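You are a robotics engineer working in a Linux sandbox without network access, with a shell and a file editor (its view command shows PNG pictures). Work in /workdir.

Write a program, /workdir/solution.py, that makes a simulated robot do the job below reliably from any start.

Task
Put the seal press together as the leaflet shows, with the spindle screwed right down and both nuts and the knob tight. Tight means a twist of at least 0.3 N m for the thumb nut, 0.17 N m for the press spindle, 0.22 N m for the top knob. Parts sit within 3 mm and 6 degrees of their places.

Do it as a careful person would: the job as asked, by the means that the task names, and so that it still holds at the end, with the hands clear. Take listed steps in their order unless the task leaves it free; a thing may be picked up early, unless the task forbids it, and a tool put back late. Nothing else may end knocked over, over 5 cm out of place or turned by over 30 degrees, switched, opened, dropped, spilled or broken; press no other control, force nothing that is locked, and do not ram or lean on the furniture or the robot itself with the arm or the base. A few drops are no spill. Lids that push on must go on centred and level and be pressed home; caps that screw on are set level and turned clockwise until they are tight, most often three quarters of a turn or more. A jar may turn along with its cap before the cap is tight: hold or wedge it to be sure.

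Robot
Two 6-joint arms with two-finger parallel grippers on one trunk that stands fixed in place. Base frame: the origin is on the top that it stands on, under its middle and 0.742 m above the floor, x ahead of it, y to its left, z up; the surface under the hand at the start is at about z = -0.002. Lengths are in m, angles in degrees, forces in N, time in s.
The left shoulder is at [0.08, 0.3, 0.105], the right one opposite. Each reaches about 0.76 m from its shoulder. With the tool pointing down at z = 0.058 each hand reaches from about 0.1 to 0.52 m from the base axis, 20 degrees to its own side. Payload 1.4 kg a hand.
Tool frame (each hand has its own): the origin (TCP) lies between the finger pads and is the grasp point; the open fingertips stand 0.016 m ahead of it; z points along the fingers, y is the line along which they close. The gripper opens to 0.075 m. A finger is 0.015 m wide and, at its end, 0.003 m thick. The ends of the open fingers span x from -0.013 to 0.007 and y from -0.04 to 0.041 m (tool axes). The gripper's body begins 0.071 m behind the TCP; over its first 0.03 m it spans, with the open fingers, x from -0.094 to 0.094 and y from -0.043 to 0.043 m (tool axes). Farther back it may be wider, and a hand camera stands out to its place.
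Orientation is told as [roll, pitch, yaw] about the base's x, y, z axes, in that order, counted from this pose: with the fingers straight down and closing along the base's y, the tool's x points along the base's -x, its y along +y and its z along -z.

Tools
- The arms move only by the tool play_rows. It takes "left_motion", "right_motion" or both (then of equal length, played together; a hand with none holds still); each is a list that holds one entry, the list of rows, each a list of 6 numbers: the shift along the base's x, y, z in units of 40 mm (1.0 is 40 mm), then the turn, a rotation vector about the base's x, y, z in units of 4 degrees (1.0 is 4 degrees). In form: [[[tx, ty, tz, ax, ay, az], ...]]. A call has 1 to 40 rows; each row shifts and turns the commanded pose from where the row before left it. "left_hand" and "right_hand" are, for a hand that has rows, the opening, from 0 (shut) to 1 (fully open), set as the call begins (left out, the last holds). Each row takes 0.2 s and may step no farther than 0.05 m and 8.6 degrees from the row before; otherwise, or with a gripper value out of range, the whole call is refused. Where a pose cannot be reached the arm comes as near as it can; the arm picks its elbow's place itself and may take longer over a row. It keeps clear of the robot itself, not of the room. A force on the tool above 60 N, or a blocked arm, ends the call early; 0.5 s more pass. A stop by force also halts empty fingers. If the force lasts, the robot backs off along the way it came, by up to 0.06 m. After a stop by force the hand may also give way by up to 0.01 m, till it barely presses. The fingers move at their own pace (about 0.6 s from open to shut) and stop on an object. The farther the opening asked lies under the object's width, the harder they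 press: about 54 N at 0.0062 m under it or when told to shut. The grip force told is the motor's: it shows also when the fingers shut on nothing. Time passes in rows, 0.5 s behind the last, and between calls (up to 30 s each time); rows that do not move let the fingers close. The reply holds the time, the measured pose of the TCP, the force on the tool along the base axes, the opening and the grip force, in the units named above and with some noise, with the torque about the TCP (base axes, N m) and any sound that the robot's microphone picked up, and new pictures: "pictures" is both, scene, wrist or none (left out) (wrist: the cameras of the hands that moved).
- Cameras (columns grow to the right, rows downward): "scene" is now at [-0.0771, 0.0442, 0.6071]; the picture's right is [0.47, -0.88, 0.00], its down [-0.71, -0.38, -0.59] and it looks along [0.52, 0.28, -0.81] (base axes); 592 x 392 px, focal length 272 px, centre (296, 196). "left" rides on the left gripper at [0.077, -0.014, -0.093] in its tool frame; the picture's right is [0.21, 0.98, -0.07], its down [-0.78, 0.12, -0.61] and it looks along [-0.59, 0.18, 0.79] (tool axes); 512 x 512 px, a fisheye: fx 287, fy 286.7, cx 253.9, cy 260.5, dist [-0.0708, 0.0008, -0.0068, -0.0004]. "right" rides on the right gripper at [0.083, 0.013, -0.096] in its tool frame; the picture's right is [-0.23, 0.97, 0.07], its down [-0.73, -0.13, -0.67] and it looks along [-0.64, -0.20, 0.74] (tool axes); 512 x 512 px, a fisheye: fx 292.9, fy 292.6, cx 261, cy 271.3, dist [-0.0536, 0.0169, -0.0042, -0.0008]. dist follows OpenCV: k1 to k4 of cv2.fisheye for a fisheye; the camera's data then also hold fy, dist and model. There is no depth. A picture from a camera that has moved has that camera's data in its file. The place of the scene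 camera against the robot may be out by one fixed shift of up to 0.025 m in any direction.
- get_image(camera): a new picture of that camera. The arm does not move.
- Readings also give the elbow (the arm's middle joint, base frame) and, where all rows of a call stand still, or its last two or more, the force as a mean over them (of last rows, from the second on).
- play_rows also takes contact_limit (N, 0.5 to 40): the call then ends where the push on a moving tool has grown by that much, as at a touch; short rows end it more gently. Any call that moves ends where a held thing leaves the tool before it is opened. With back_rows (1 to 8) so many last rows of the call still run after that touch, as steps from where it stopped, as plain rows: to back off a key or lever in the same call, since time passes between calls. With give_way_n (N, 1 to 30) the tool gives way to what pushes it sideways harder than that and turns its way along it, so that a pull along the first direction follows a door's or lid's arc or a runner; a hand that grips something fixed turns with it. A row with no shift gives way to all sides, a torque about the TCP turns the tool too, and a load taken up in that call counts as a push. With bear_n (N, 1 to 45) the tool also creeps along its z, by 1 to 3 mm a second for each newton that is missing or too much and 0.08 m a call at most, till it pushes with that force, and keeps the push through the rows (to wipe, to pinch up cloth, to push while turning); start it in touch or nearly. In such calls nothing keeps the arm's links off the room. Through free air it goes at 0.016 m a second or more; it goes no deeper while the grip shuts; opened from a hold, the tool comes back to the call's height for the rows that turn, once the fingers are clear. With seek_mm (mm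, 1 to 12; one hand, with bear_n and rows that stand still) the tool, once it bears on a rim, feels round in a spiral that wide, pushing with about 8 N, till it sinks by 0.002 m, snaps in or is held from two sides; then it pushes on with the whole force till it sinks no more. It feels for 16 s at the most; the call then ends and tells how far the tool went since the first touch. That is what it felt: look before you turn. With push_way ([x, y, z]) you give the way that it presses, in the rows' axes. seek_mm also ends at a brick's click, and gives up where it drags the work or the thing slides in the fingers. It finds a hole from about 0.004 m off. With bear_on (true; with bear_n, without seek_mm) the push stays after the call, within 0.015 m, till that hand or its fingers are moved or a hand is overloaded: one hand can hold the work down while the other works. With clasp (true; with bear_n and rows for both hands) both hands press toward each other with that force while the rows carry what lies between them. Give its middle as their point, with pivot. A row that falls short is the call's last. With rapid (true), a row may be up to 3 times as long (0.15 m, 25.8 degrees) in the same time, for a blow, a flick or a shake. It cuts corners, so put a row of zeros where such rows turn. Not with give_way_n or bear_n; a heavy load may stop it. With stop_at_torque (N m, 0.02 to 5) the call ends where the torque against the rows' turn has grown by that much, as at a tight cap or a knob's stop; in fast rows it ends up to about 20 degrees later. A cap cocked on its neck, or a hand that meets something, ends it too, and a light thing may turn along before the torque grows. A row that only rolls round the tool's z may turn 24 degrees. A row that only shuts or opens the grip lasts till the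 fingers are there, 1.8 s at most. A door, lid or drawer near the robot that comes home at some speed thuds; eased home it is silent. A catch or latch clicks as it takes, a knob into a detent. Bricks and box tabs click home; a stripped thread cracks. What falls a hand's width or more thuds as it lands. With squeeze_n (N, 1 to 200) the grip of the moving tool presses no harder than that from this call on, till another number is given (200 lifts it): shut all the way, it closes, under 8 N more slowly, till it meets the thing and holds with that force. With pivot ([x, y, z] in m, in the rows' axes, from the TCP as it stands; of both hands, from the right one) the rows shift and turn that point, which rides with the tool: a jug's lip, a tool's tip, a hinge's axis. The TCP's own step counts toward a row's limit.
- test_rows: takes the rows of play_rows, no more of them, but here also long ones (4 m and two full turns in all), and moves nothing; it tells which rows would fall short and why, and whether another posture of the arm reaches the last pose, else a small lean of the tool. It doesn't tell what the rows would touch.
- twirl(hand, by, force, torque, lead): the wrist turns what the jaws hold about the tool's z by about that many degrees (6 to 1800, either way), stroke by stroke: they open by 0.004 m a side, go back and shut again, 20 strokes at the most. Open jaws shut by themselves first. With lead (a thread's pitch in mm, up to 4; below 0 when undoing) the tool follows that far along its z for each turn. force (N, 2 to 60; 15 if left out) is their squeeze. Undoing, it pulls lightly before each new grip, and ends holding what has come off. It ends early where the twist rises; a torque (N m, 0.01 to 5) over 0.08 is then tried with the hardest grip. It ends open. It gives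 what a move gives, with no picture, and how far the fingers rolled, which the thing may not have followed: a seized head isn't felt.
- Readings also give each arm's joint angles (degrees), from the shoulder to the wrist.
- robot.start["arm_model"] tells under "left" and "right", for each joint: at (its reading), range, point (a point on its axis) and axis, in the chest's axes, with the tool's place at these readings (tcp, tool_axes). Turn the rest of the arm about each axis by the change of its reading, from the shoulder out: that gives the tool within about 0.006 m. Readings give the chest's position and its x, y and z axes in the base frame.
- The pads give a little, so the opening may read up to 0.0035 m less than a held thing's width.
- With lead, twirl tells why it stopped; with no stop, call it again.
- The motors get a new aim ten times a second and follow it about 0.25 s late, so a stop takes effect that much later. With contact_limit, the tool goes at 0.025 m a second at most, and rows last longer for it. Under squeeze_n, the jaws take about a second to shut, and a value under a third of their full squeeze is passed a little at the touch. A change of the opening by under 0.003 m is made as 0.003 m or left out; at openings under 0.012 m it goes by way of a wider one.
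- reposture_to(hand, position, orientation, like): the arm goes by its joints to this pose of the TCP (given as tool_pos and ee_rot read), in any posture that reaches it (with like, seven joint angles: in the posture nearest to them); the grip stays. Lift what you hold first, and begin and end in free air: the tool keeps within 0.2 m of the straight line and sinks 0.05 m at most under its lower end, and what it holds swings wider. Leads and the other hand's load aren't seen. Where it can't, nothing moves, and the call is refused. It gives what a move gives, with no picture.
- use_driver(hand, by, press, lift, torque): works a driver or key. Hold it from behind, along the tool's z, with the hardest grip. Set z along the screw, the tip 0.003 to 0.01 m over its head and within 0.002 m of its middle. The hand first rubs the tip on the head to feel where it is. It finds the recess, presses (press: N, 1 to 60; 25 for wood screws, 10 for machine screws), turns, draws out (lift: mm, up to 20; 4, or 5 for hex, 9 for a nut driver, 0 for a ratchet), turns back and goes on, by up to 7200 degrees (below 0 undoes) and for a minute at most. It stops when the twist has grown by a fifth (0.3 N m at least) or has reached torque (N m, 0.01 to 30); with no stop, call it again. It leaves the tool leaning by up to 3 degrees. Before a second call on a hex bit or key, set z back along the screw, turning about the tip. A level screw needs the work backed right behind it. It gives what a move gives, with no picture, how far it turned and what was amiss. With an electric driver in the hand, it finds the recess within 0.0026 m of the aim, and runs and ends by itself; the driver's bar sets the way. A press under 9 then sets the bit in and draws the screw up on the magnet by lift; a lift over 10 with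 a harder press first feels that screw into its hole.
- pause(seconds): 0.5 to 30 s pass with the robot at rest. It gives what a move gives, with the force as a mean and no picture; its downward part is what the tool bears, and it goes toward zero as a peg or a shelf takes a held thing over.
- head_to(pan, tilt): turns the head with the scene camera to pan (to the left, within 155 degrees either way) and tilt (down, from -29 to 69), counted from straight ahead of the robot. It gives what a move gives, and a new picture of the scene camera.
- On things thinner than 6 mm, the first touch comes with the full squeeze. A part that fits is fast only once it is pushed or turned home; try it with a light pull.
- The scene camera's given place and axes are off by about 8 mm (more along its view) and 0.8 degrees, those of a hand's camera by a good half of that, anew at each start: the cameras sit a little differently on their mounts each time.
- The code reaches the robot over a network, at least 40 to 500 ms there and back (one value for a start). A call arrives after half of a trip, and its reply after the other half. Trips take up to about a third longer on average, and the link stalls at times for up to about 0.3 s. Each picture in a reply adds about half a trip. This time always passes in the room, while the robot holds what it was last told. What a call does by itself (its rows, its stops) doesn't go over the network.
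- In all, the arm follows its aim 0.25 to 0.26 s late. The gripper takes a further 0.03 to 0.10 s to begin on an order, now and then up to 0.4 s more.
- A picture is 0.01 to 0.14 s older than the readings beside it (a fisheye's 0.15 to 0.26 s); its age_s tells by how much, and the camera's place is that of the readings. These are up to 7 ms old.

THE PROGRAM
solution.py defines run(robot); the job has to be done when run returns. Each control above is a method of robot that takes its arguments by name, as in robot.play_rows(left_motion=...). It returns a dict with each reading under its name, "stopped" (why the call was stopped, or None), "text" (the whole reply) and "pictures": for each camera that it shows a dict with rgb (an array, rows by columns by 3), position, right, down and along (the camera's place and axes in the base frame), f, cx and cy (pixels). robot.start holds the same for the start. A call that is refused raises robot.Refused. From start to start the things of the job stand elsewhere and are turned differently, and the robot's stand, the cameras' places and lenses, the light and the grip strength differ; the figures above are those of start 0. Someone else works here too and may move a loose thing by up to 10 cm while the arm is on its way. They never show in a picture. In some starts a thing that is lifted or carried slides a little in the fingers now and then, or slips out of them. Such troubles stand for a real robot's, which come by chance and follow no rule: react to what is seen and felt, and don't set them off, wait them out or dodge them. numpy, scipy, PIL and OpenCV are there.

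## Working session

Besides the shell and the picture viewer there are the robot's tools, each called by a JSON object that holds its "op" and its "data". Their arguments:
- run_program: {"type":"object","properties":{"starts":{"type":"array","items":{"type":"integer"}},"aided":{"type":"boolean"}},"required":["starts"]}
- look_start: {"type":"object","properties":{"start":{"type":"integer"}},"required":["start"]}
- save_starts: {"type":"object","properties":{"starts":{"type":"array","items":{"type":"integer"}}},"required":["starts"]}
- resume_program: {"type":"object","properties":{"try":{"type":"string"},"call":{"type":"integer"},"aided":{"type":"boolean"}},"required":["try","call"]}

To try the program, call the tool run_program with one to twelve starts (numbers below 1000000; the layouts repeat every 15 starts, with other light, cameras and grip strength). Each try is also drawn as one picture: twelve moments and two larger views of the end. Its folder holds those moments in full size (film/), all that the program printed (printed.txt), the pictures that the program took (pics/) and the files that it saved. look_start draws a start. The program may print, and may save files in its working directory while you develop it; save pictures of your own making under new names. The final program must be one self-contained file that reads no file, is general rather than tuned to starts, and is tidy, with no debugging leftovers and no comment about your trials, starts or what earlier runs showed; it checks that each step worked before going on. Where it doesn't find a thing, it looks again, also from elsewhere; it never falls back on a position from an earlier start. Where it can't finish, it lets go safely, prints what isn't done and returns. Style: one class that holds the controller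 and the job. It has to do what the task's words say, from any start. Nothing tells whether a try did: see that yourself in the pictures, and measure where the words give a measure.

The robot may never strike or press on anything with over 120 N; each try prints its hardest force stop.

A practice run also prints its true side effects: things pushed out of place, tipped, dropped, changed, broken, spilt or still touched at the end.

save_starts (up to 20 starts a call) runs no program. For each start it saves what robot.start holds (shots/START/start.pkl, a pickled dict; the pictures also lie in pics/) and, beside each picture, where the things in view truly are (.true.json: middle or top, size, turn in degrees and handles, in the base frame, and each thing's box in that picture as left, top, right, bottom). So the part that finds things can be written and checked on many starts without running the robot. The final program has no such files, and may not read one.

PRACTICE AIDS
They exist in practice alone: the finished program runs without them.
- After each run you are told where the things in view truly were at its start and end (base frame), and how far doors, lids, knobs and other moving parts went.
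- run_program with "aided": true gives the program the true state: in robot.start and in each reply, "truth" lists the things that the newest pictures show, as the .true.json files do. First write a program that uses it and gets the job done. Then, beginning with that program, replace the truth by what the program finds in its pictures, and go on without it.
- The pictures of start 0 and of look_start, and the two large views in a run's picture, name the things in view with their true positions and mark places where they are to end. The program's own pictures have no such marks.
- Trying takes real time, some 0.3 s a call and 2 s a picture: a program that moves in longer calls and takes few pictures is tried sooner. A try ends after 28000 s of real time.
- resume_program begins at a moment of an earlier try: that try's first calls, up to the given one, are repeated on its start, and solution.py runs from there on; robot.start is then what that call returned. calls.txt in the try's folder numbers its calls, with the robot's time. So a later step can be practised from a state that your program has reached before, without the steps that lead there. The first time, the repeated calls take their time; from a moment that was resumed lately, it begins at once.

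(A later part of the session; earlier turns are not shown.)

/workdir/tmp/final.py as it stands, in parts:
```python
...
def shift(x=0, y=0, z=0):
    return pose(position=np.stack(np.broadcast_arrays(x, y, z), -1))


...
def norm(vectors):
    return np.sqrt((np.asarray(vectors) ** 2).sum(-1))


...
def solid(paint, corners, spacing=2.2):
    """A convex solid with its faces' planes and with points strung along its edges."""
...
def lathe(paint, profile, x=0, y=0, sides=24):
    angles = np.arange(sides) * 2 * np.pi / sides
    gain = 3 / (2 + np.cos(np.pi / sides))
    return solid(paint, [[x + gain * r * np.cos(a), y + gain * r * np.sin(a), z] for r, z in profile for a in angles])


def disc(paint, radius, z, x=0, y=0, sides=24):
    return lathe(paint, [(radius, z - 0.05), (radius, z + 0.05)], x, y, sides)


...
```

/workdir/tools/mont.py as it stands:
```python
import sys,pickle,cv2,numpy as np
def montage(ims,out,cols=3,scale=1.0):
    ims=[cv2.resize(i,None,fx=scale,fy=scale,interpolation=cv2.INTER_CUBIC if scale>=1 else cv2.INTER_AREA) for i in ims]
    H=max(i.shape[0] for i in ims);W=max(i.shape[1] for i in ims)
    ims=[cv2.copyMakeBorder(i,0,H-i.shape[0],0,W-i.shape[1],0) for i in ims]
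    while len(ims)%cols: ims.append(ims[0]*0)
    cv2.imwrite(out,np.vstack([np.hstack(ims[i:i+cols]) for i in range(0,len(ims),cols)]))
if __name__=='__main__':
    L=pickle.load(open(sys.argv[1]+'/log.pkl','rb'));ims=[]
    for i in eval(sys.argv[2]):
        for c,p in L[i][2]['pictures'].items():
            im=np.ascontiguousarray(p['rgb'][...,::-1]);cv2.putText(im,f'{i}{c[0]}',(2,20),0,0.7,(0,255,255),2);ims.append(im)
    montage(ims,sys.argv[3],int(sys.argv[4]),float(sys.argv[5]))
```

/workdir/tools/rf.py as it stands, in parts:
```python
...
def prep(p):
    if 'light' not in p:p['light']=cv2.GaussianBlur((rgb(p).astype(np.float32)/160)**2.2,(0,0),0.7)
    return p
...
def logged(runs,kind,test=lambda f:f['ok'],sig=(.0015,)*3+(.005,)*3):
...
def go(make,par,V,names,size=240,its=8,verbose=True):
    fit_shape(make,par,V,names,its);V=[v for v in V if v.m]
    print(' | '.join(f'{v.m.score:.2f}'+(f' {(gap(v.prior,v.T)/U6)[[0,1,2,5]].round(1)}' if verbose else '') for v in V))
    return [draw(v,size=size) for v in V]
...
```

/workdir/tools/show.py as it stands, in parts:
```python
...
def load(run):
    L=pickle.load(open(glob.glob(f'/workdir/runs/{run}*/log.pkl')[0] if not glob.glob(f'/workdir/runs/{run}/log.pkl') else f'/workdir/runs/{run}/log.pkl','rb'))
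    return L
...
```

```bash
cd /workdir && grep -v "see " runs/011_start6/dev.txt | cut -c1-330 | sed 's/  */ /g; s/ tilt 0//'
```

```text
[0 297s] resumed /workdir/runs/006_start6/mark_0182_end.pkl 0.0004242640687119145
[12 314s] room 11.317155509384515
[18 324s] h109.6 w 24.9 F [0.5, 0.1, 0.7] M [0.08, -0.02, -0.04] part [-63. 0.7 110.1] lag [ 0.1 -0. 0.1 -0.1 0.1 0.2] roll -49 [0.262, 0.132, 0.107] yaw 150.0
[19 325s] h107.6 w 24.9 F [-0.6, -0.2, 1.5] M [0.0, 0.0, -0.03] part [-62.1 0. 107.6] lag [-0.1 -0. 0.1 -0.1 -0.1 0.1] roll -49 [0.262, 0.133, 0.105] yaw 150.0 tilt 1
[20 326s] h105.6 w 24.9 F [1.4, -0.3, 2.7] M [0.02, 0.03, -0.04] part [-62. 0.3 106. ] lag [-0.1 -0.1 0.1 -0.2 0. 0.1] roll -49 [0.262, 0.133, 0.104] yaw 150.0
[21 326s] h103.6 w 24.9 F [3.2, -1.4, 11.3] M [0.41, 0.21, -0.04] part [-62.1 0.4 105.5] lag [-0.2 0.2 0.2 -0.3 0.1 0.2] roll -49 [0.262, 0.133, 0.104] yaw 150.0
[22 327s] h101.6 w 24.9 F [5.1, -3.4, 18.4] M [0.86, 0.36, -0.07] part [-62.1 0.4 105.2] lag [-0.3 0.3 0.5 -0.6 0.2 0.3] roll -49 [0.262, 0.133, 0.104] yaw 151.0
[23 390s] TEXT ['fingers rolled: 756.0', 'strokes: 7']
[23 390s] twirl w 39.8 F [2.1, -1.3, -0.6] M [-0.04, 0.03, 0.01] part [-56. 1. 105.5] lag [ 9.5 -1.6 2.7 -0.7 0.3 -68.1] roll 19 [0.262, 0.133, 0.101] yaw 84.0
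[24 469s] TEXT ['fingers rolled: 895.0', 'strokes: 7']
[24 469s] twirl w 38.7 F [-0.4, 0.9, -0.1] M [0.03, 0.01, 0.03] part [-59.8 0.5 111.1] lag [ 11.6 -1.9 4. -2.3 0.1 -77.2] roll 28 [0.262, 0.133, 0.098] yaw -72.0
[39 489s] room 9.303704604032303
[47 504s] h109.6 w 24.6 F [1.0, -0.6, 1.2] M [0.01, 0.05, -0.05] part [ 61.3 -0. 109.5] lag [-0.1 -0. 0. 0. 0.1 0.1] roll -78 [0.263, 0.25, 0.108] yaw 104.0
[48 505s] h107.6 w 24.6 F [-0.6, -0.1, 0.2] M [0.02, 0.06, -0.01] part [ 61.7 -0.9 107.8] lag [-0.2 -0.1 0.1 0.1 0.1 -0. ] roll -77 [0.263, 0.25, 0.107] yaw 104.0 tilt 1
[49 506s] h105.6 w 24.6 F [1.2, -0.4, 2.0] M [0.06, 0.06, -0.09] part [ 61.7 -0.1 105.7] lag [-0.2 -0. 0. 0. 0.1 0. ] roll -77 [0.263, 0.25, 0.105] yaw 104.0 tilt 1
[50 507s] h103.6 w 24.6 F [2.1, 1.2, 5.8] M [0.04, 0.08, -0.05] part [ 61.4 0. 104.6] lag [-0. 0. 0.2 -0.2 -0. 0.1] roll -77 [0.263, 0.251, 0.104] yaw 104.0
[51 508s] h101.6 w 24.6 F [4.3, 0.9, 14.9] M [0.44, 0.9, -0.07] part [ 61.4 0.2 104.3] lag [-0.2 0.5 0.2 -0.4 0.2 0.6] roll -78 [0.263, 0.251, 0.104] yaw 105.0
[52 514s] turn w 24.6 F [1.8, 0.8, 4.7] M [-0.25, -0.07, 0.07] part [ 61.4 0.1 103.9] lag [-0. -0.6 1. -0.8 0. 1. ] roll 68 [0.263, 0.251, 0.103] yaw -65.0
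[54 522s] back w 36.7 F [2.6, -0.2, 1.0] M [0.01, 0.0, 0.0] part [ 62.6 0.3 104.2] lag [-0.2 0.3 0. 0.1 0.1 -0.7] roll -77 [0.263, 0.251, 0.103] yaw -66.0
[56 529s] turn w 25.1 F [1.2, -1.6, 3.0] M [0.02, -0.24, 0.06] part [ 61.2 0.1 104.1] lag [-0.1 -0.6 0.8 -0.5 0.3 1.2] roll 68 [0.263, 0.251, 0.102] yaw 125.0
[58 536s] back w 37.2 F [3.0, -0.6, 1.0] M [0.0, -0.05, -0.07] part [ 62.6 1.4 102.8] lag [-0.2 0.5 -0.3 0.2 0.1 -0.6] roll -77 [0.263, 0.251, 0.102] yaw 124.0
[60 543s] turn w 25.1 F [2.1, -0.5, 1.7] M [0.03, -0.23, 0.06] part [ 61. -0. 103.4] lag [ 0.2 -0.7 0.8 -0.5 -0.1 1.4] roll 68 [0.263, 0.251, 0.102] yaw -45.0
[62 550s] back w 37.2 F [2.8, -1.0, 1.6] M [-0.01, -0.02, -0.03] part [ 62.2 1.7 103. ] lag [-0.1 0.5 -0.1 -0.1 0.1 -0.6] roll -77 [0.263, 0.251, 0.102] yaw -45.0
[64 559s] turn w 24.6 F [1.9, 0.8, 1.8] M [-0.16, -0.09, 0.04] part [ 61.5 0.3 102.9] lag [ 0.3 -0.3 0.5 -0.4 -0.2 1. ] roll 68 [0.263, 0.251, 0.101] yaw 145.0
[66 566s] back w 36.7 F [2.6, -0.6, 1.3] M [0.01, -0.06, -0.02] part [ 63.2 2.1 101.5] lag [-0.4 0.5 -0.3 -0. 0.2 -0.7] roll -77 [0.263, 0.251, 0.101] yaw 145.0
[68 574s] turn w 24.9 F [1.9, -1.0, 4.9] M [0.0, -0.1, 0.04] part [ 61.3 0.4 101.4] lag [ 0.1 -0.2 0.3 -0.1 0. 1.3] roll 68 [0.263, 0.251, 0.101] yaw -25.0
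[70 581s] back w 37.0 F [1.7, -0.6, 1.9] M [0.0, -0.03, -0.05] part [ 61.5 2.6 100. ] lag [ 0.1 0.8 -0.8 0.3 0. 0.2] roll -77 [0.263, 0.251, 0.101] yaw -25.0
[72 591s] turn w 24.9 F [3.8, -1.4, -0.6] M [-0.01, 0.12, 0.03] part [ 61.5 0.2 100. ] lag [ 0.3 -0.3 0.2 -0.1 -0.2 0.7] roll 69 [0.263, 0.251, 0.1] yaw 164.0
[74 597s] back w 37.0 F [3.0, -1.2, 1.1] M [0.02, -0.01, -0.06] part [60.8 2.5 99.4] lag [ 0.3 0.5 -0.5 0.2 0.1 -0.1] roll -77 [0.263, 0.251, 0.1] yaw 164.0
[76 606s] turn w 25.3 F [2.3, -1.2, 0.9] M [0.08, -0.1, 0.04] part [63. 0.2 99.3] lag [ 0.4 -0.2 0. 0. -0.8 1.1] roll 68 [0.263, 0.251, 0.1] yaw -6.0
[78 613s] back w 37.2 F [2.9, -1.3, 0.6] M [0.06, -0.02, -0.02] part [63.7 3.2 98.8] lag [-0.5 0.7 -0.7 0.1 0.1 -0.6] roll -77 [0.263, 0.251, 0.1] yaw -6.0
[80 621s] turn w 24.9 F [2.0, -1.1, 1.8] M [0.03, -0.25, 0.06] part [60.8 0.6 98.6] lag [ 0.6 -0.3 0.1 0.1 -0.4 1.9] roll 67 [0.263, 0.251, 0.099] yaw -174.0
[82 628s] back w 37.0 F [2.4, 0.6, 1.8] M [0.0, -0.04, 0.0] part [63. 3.2 97.4] lag [-0.2 0.7 -0.8 0.2 -0.1 -0.4] roll -77 [0.263, 0.251, 0.099] yaw -175.0
[84 637s] turn w 24.9 F [-0.3, 1.8, 0.2] M [-0.03, -0.32, 0.06] part [61.4 0.5 97.2] lag [ 0.5 -0.1 -0.2 0.3 -0.4 1.3] roll 68 [0.263, 0.251, 0.099] yaw 14.0
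[86 644s] back w 37.0 F [2.5, 0.1, 1.4] M [0.03, -0.04, -0.05] part [63.2 3.1 96. ] lag [-0.3 0.7 -1. 0.4 -0. -0.2] roll -77 [0.263, 0.251, 0.099] yaw 14.0
[88 653s] turn w 24.6 F [-0.2, -0.3, 2.8] M [-0.02, -0.26, 0.03] part [60.9 0.4 95.8] lag [ 0.7 -0.2 -0.3 0.7 -0.6 2.4] roll 67 [0.263, 0.251, 0.098] yaw -156.0
[90 660s] back w 36.1 F [2.0, -0.5, 1.4] M [0.0, -0.04, -0.03] part [62.3 3.6 95.3] lag [-0.2 0.6 -1. 0.3 0.1 -0.2] roll -77 [0.263, 0.251, 0.098] yaw -157.0
[92 664s] STOPPED play_rows stopped in row 8 (left hand): the torque grew by the amount asked; the commanded pose is now the measured one
[92 664s] TEXT ['stopped in row 8 (left hand): the torque grew by the amount asked; the commanded pose is now the measured one']
[92 664s] turn w 25.3 F [2.2, 0.3, 2.6] M [-0.09, -0.09, -0.21] part [62.3 -0.1 95.2] lag [0. 0. 0. 0. 0. 0.] roll -39 [0.263, 0.251, 0.098] yaw 161.0
[93 665s] open w 37.2 F [1.2, -0.4, 2.7] M [0.04, 0.03, -0.09] part [63.2 0.8 95.6] lag [-0.1 0.1 0. -0.5 -0.6 2.3] roll -41 [0.263, 0.251, 0.098] yaw 161.0
[94 667s] back w 37.2 F [-3.5, 0.8, -1.7] M [0.04, 0.0, 0.05] part [59.5 -6. 97.7] lag [-0.2 -0.6 0.7 0.6 0.4 1.2] roll -26 [0.263, 0.251, 0.098] yaw 161.0
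[95 668s] shut w 24.9 F [1.7, 1.7, 0.7] M [-0.03, 0.04, 0.03] part [62.3 -4.9 97.7] lag [-0.3 -0.5 0.6 0.4 -0.1 0.3] roll -25 [0.263, 0.251, 0.098] yaw 161.0
[96 669s] tight w 24.9 F [-1.1, 4.8, 2.1] M [-0.26, -0.01, 0.29] part [62.1 -4.7 97.6] lag [-0.4 -0.4 0.5 0.5 -0.3 1.7] roll -24 [0.263, 0.251, 0.098] yaw 161.0
[97 670s] tight w 24.9 F [3.4, 2.4, 6.0] M [-0.09, 0.15, 0.39] part [62. -4.9 97.6] lag [-0.4 -0.3 0.4 0.6 -0.4 2.3] roll -23 [0.263, 0.251, 0.098] yaw 160.0
[98 671s] tight w 24.9 F [-2.3, 0.0, -0.3] M [0.39, -0.05, 0.42] part [62.1 -5. 97.6] lag [-0.6 -0.3 0.4 0.6 -0.3 2.9] roll -22 [0.263, 0.251, 0.098] yaw 159.0
[99 672s] tight w 24.9 F [0.8, 3.4, 2.5] M [-0.13, 0.09, 0.48] part [61.5 -5.3 97.3] lag [-0.5 -0.4 0.5 0.7 -0.2 2.7] roll -20 [0.263, 0.251, 0.098] yaw 157.0
[100 673s] tight w 24.9 F [0.8, 2.5, 4.4] M [-0.03, 0.0, 0.52] part [61.4 -5.3 97.2] lag [-0.6 -0.5 0.5 0.7 -0.2 3.1] roll -19 [0.263, 0.251, 0.098] yaw 155.0
[101 674s] tight w 24.9 F [-2.6, 2.3, 3.0] M [-0.09, -0.07, 0.63] part [61.3 -5.3 97.1] lag [-0.6 -0.6 0.6 0.6 -0.2 3.3] roll -18 [0.263, 0.251, 0.098] yaw 154.0
[102 675s] tight w 24.9 F [-3.5, 4.1, 1.6] M [-0.2, -0.24, 0.64] part [61. -5.3 97.4] lag [-0.6 -0.5 0.5 0.6 -0.2 3.5] roll -16 [0.263, 0.251, 0.098] yaw 152.0
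[103 676s] tight w 24.9 F [-1.8, 3.0, 2.3] M [-0.02, 0.06, 0.72] part [60.9 -5.3 97.4] lag [-0.7 -0.5 0.5 0.6 -0.1 4. ] roll -15 [0.263, 0.251, 0.098] yaw 151.0
[104 678s] tight w 24.9 F [-1.9, 2.3, 3.5] M [0.02, 0.04, 0.8] part [60.8 -5.2 97.4] lag [-0.7 -0.5 0.5 0.6 -0.2 4.3] roll -14 [0.263, 0.251, 0.098] yaw 149.0
[105 679s] tight w 24.9 F [-3.1, 3.0, 1.7] M [-0.02, -0.17, 0.81] part [60.7 -5.3 97.4] lag [-0.8 -0.7 0.7 0.5 -0.1 4.6] roll -12 [0.263, 0.251, 0.098] yaw 148.0
[106 680s] tight w 24.9 F [2.7, 1.3, 3.8] M [-0.05, 0.12, 0.86] part [60.3 -5.3 97.4] lag [-0.8 -0.6 0.6 0.6 -0.1 4.9] roll -11 [0.263, 0.251, 0.098] yaw 146.0
[107 681s] tight w 24.9 F [3.6, 0.5, 5.5] M [0.04, 0.07, 0.94] part [60.3 -5.2 97.4] lag [-0.9 -0.7 0.7 0.6 -0.1 5.2] roll -10 [0.263, 0.251, 0.098] yaw 145.0
[108 682s] tight w 24.9 F [-2.0, 4.8, 2.2] M [-0.37, -0.2, 0.99] part [60. -5.1 97.3] lag [-0.7 -0.6 0.6 0.6 -0.2 5.2] roll -8 [0.263, 0.251, 0.098] yaw 143.0
[109 683s] tight w 24.6 F [2.2, 0.7, 5.5] M [0.05, 0.06, 1.04] part [60. -5.1 97.3] lag [-0.8 -0.6 0.6 0.6 -0.2 5.8] roll -7 [0.263, 0.251, 0.098] yaw 142.0
[110 684s] tight w 24.6 F [2.7, 1.0, 4.2] M [0.01, 0.03, 1.07] part [60. -4.9 97.5] lag [-0.9 -0.6 0.6 0.6 -0.2 5.8] roll -5 [0.263, 0.251, 0.098] yaw 142.0
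[111 685s] tight w 24.6 F [0.4, 0.9, 0.9] M [0.03, -0.06, 1.05] part [59.9 -4.6 97.4] lag [-0.9 -0.6 0.7 0.6 -0. 5.7] roll -4 [0.263, 0.251, 0.098] yaw 141.0
[112 686s] tight w 24.6 F [2.1, -2.5, 4.9] M [0.46, -0.13, 0.92] part [60. -4.1 97.3] lag [-0.9 -0.7 0.7 0.5 -0.1 5.7] roll -2 [0.263, 0.251, 0.098] yaw 140.0
[113 687s] tight w 24.6 F [-0.3, 2.9, 1.3] M [-0.15, 0.09, 1.15] part [59.7 -4.1 97.2] lag [-1. -0.5 0.5 0.7 0. 6.2] roll -1 [0.263, 0.251, 0.098] yaw 139.0
[114 688s] tight w 24.6 F [5.6, 3.2, 6.9] M [-0.45, 0.34, 1.17] part [59.3 -4.1 97.3] lag [-0.7 -0.3 0.4 0.9 -0.2 6.1] roll 1 [0.263, 0.251, 0.098] yaw 137.0
[115 690s] tight w 24.6 F [4.3, 3.1, 5.9] M [-0.41, 0.32, 1.21] part [59.1 -4.1 97.2] lag [-0.7 -0.3 0.4 0.9 -0.3 6.5] roll 2 [0.263, 0.251, 0.098] yaw 136.0
[118 693s] === MARK nuts cpu 4 wall 427
[118 693s] === MARK end cpu 4 wall 427
```

```bash
cd /workdir/tools
cat > r3.py <<'EOF'
from rf import *
R=['010_start6','011_start6']
def base(l,w,h,b,ro,ri,zr,bx,by,bz,br,px,rp,zs,rs,zt):
    return [solid("green",[(sx*(l/2-d),sy*(w/2-d),z) for sx in(-1,1) for sy in (-1,1) for d,z in((0,0),(0,h-b),(b,h))]), disc("steel", ro, zr, sides=36), disc("green", ri, zr+.1, sides=36),
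             *(disc("steel", br, bz, x, y, 12) for x in (-bx, bx) for y in (-by, by)),
             *(lathe("steel", [(rp, 22), (rp, zs-1), (rp-1, zs)], x, sides=16) for x in (-px,px)),
             *(lathe("steel", [(rs, zs), (rs, zt-.8), (rs-.8, zt)], x, sides=16) for x in (-px,px))]
V=[]
for i,(n,k,r) in enumerate(load('006_start6')[:30]):
    for f in r.get('fits',[]):
        if f['kind']=='base' and f['ok'] and f['camera']=='left' and r['left_grip_width']>.07 and f['support'].sum()>150:
            p=prep(r['pictures']['left']);free=logged(R[:1],'base')[0].free
            V.append(Record(p=p,T=f['frame']@shift(z=-.0012),prior=f['frame']@shift(z=-.0012),free=free,sig=np.array((.003,)*3+(.01,)*3),around=[]))
print(len(V))
ims=go(base,dict(l=220,w=90,h=16,b=1,ro=28,ri=20.6,zr=22,bx=98,by=32,bz=19.5,br=5.4,px=62,rp=6.9,zs=84,rs=3.9,zt=109),V,'l w h ro ri zr bx by bz br rp rs zt',560,verbose=False)
montage(ims[:3],'../tmp/a.png',3)
EOF
python r3.py
```

```text
5
l=219.81±0.37 w=89.59±0.17 h=14.49±0.40 ro=27.92±0.04 ri=20.68±0.04 zr=21.07±0.28 bx=98.16±0.16 by=32.11±0.08 bz=18.36±0.36 br=5.44±0.05 rp=6.89±0.04 rs=3.91±0.05 zt=108.03±0.30
0.88 | 0.84 | 0.90 | 0.88 | 0.87
```

View /workdir/tmp/a.png

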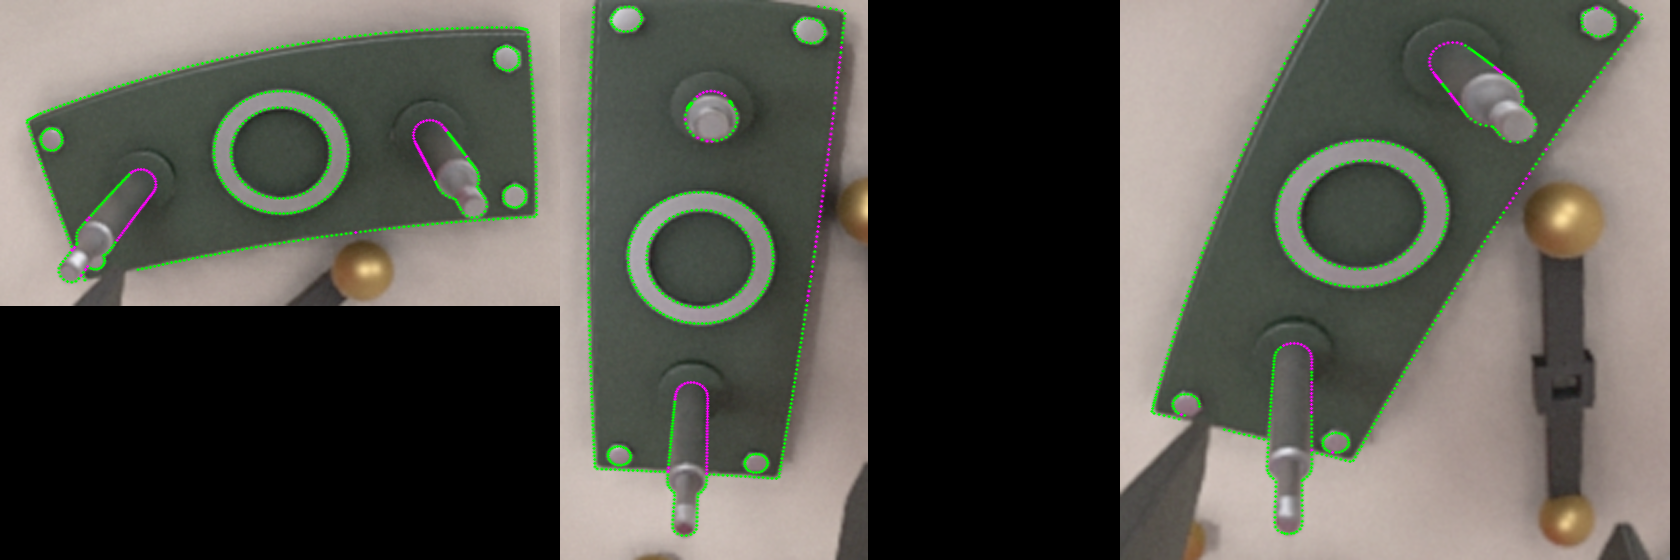

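```bash
cd /workdir/tools && cat > t2.py <<'EOF'
import json,glob,pickle,numpy as np
B=pickle.load(open('../tmp/bases.pkl','rb'))
def things(s):
    seen=[]
    for q in (s,s+15,s+30):
        for f in glob.glob(f'/workdir/shots/{q}/pics/000_*.true.json'):
            for t in json.load(open(f))['things']:
                if not any(u['name']==t['name'] and np.linalg.norm(np.subtract(u['centre'],t['centre']))<.012 for u in seen):seen.append(t)
    return seen
if __name__=='__main__':
  for s in B:
    c=B[s][:3,3];w=1 if c[1]>0 else -1;out=[]
    for t in things(s):
        if t['name'] in('leaflet','spindle block'):continue
        d=[np.subtract(t['centre'][:2],(.06,.3*a)) for a in(w,-w)];r=[np.hypot(*v) for v in d]
        rel=[abs((t['yaw']-np.degrees(np.arctan2(v[1],v[0]))+90)%180-90) for v in d]
        if r[0]>.5 or r[0]<.16:out.append(f"{t['name'].split()[-1]}({t['centre'][0]:.2f},{t['centre'][1]:.2f}) {r[0]:.2f}/{r[1]:.2f}"+(f" rel{rel[0]:.0f}/{rel[1]:.0f}" if max(t['size'])>.05 else ''))
    print(s,'L' if w>0 else 'R',len(things(s)),'; '.join(out))
EOF
python t2.py; grep "< take\|< hover" ../runs/006_start6/dev.txt | cut -c1-90
```

```text
0 L 12 sleeve(0.65,0.19) 0.60/0.77; bridge(0.61,0.52) 0.59/0.98 rel28/63
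1 R 12 sleeve(0.56,-0.18) 0.52/0.70; plate(0.69,-0.29) 0.63/0.86 rel40/84
2 R 12 plate(0.20,0.20) 0.52/0.18 rel40/31; bridge(0.41,0.15) 0.57/0.38 rel16/89; nut(0.18,-0.21) 0.15/0.52
3 R 12 bridge(0.22,0.25) 0.58/0.17 rel49/41; nut(0.31,0.16) 0.53/0.29
5 R 12 sleeve(0.61,-0.35) 0.55/0.85; bridge(0.23,0.21) 0.54/0.20 rel27/72
6 L 12 
7 R 12 sleeve(0.71,-0.29) 0.65/0.88
8 R 12 die(0.62,-0.31) 0.56/0.83; sleeve(0.24,0.18) 0.51/0.21; arm(0.64,-0.18) 0.59/0.75 rel65/14
9 L 12 die(0.14,0.22) 0.11/0.52; bridge(0.67,0.30) 0.61/0.86 rel79/56; arm(0.18,0.36) 0.13/0.67 rel74/51
10 L 12 sleeve(0.17,0.35) 0.12/0.66; sleeve(0.65,0.27) 0.59/0.82
11 R 12 sleeve(0.67,-0.25) 0.61/0.82; nut(0.57,-0.27) 0.51/0.76; spindle(0.60,-0.14) 0.56/0.69 rel2/54; knob(0.25,0.24) 0.57/0.19
12 R 11 die(0.52,-0.50) 0.50/0.93; arm(0.74,-0.32) 0.68/0.92 rel78/62
13 R 12 bridge(0.32,0.22) 0.58/0.27 rel29/53
14 L 12 
[23 40s] < take True w 36.5 F [1.6, 0.7, -3.5] M [-0.01, -0.07, 0.04] tcp [388.8 503.6  60
[28 49s] < hover None w 36.5 F [1.2, 0.3, -0.3] M [0.05, 0.02, -0.05] tcp [262.2 190.3  48
[36 59s] < hover None w 36.5 F [0.4, 0.4, -0.1] M [0.04, 0.03, -0.07] tcp [263.2 190.1  44
[54 86s] < take True w 22.2 F [0.1, -2.7, -0.5] M [0.0, 0.02, 0.0] tcp [130.9 117.1  74.3]
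[59 93s] < hover None w 22.2 F [1.1, -0.5, 0.2] M [0.03, 0.01, 0.06] tcp [262.6 134.  140.
[67 104s] < hover None w 22.2 F [2.8, -1.3, 0.9] M [0.04, 0.02, 0.05] tcp [262.5 134.1 113
[85 138s] < take True w 22.4 F [-3.9, 6.1, -1.9] M [-0.05, 0.0, 0.03] tcp [ 247.7 -140.2  
[88 146s] < hover None w 22.4 F [2.8, -0.6, 1.0] M [0.01, 0.05, -0.06] tcp [261.2 252.3 14
[96 158s] < hover None w 22.2 F [1.0, -0.4, 0.7] M [0.0, -0.01, -0.01] tcp [262.3 254.5 11
[102 167s] < hover None w 22.2 F [0.2, 0.2, -1.0] M [-0.05, 0.06, -0.02] tcp [261.4 253.4 
[120 198s] < take True w 39.6 F [0.8, 0.4, -5.1] M [0.01, -0.07, 0.01] tcp [116.  534.5  6
[123 209s] < hover None w 39.6 F [-0.3, 1.2, -2.6] M [0.05, -0.02, 0.05] tcp [264.5 192.8 
[125 212s] < hover None w 39.6 F [0.1, 1.0, -1.3] M [0.01, -0.01, 0.02] tcp [263.5 192.2  
[135 225s] < hover None w 39.6 F [0.3, 0.0, -0.3] M [0.03, -0.01, 0.03] tcp [262.9 191.2  
[145 238s] < hover None w 39.6 F [-1.7, 0.9, -2.0] M [0.06, 0.01, 0.03] tcp [263.4 192.   
[163 269s] < take True w 34.1 F [-0.8, -1.2, -4.6] M [0.03, 0.0, 0.05] tcp [202.4 408.6  5
[168 278s] < hover None w 34.1 F [1.0, -0.1, -1.2] M [0.03, 0.0, 0.04] tcp [263.3 193.1 12
[176 288s] < hover None w 34.1 F [1.1, 0.3, -0.1] M [0.05, -0.02, 0.04] tcp [264.  192.3 1
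```

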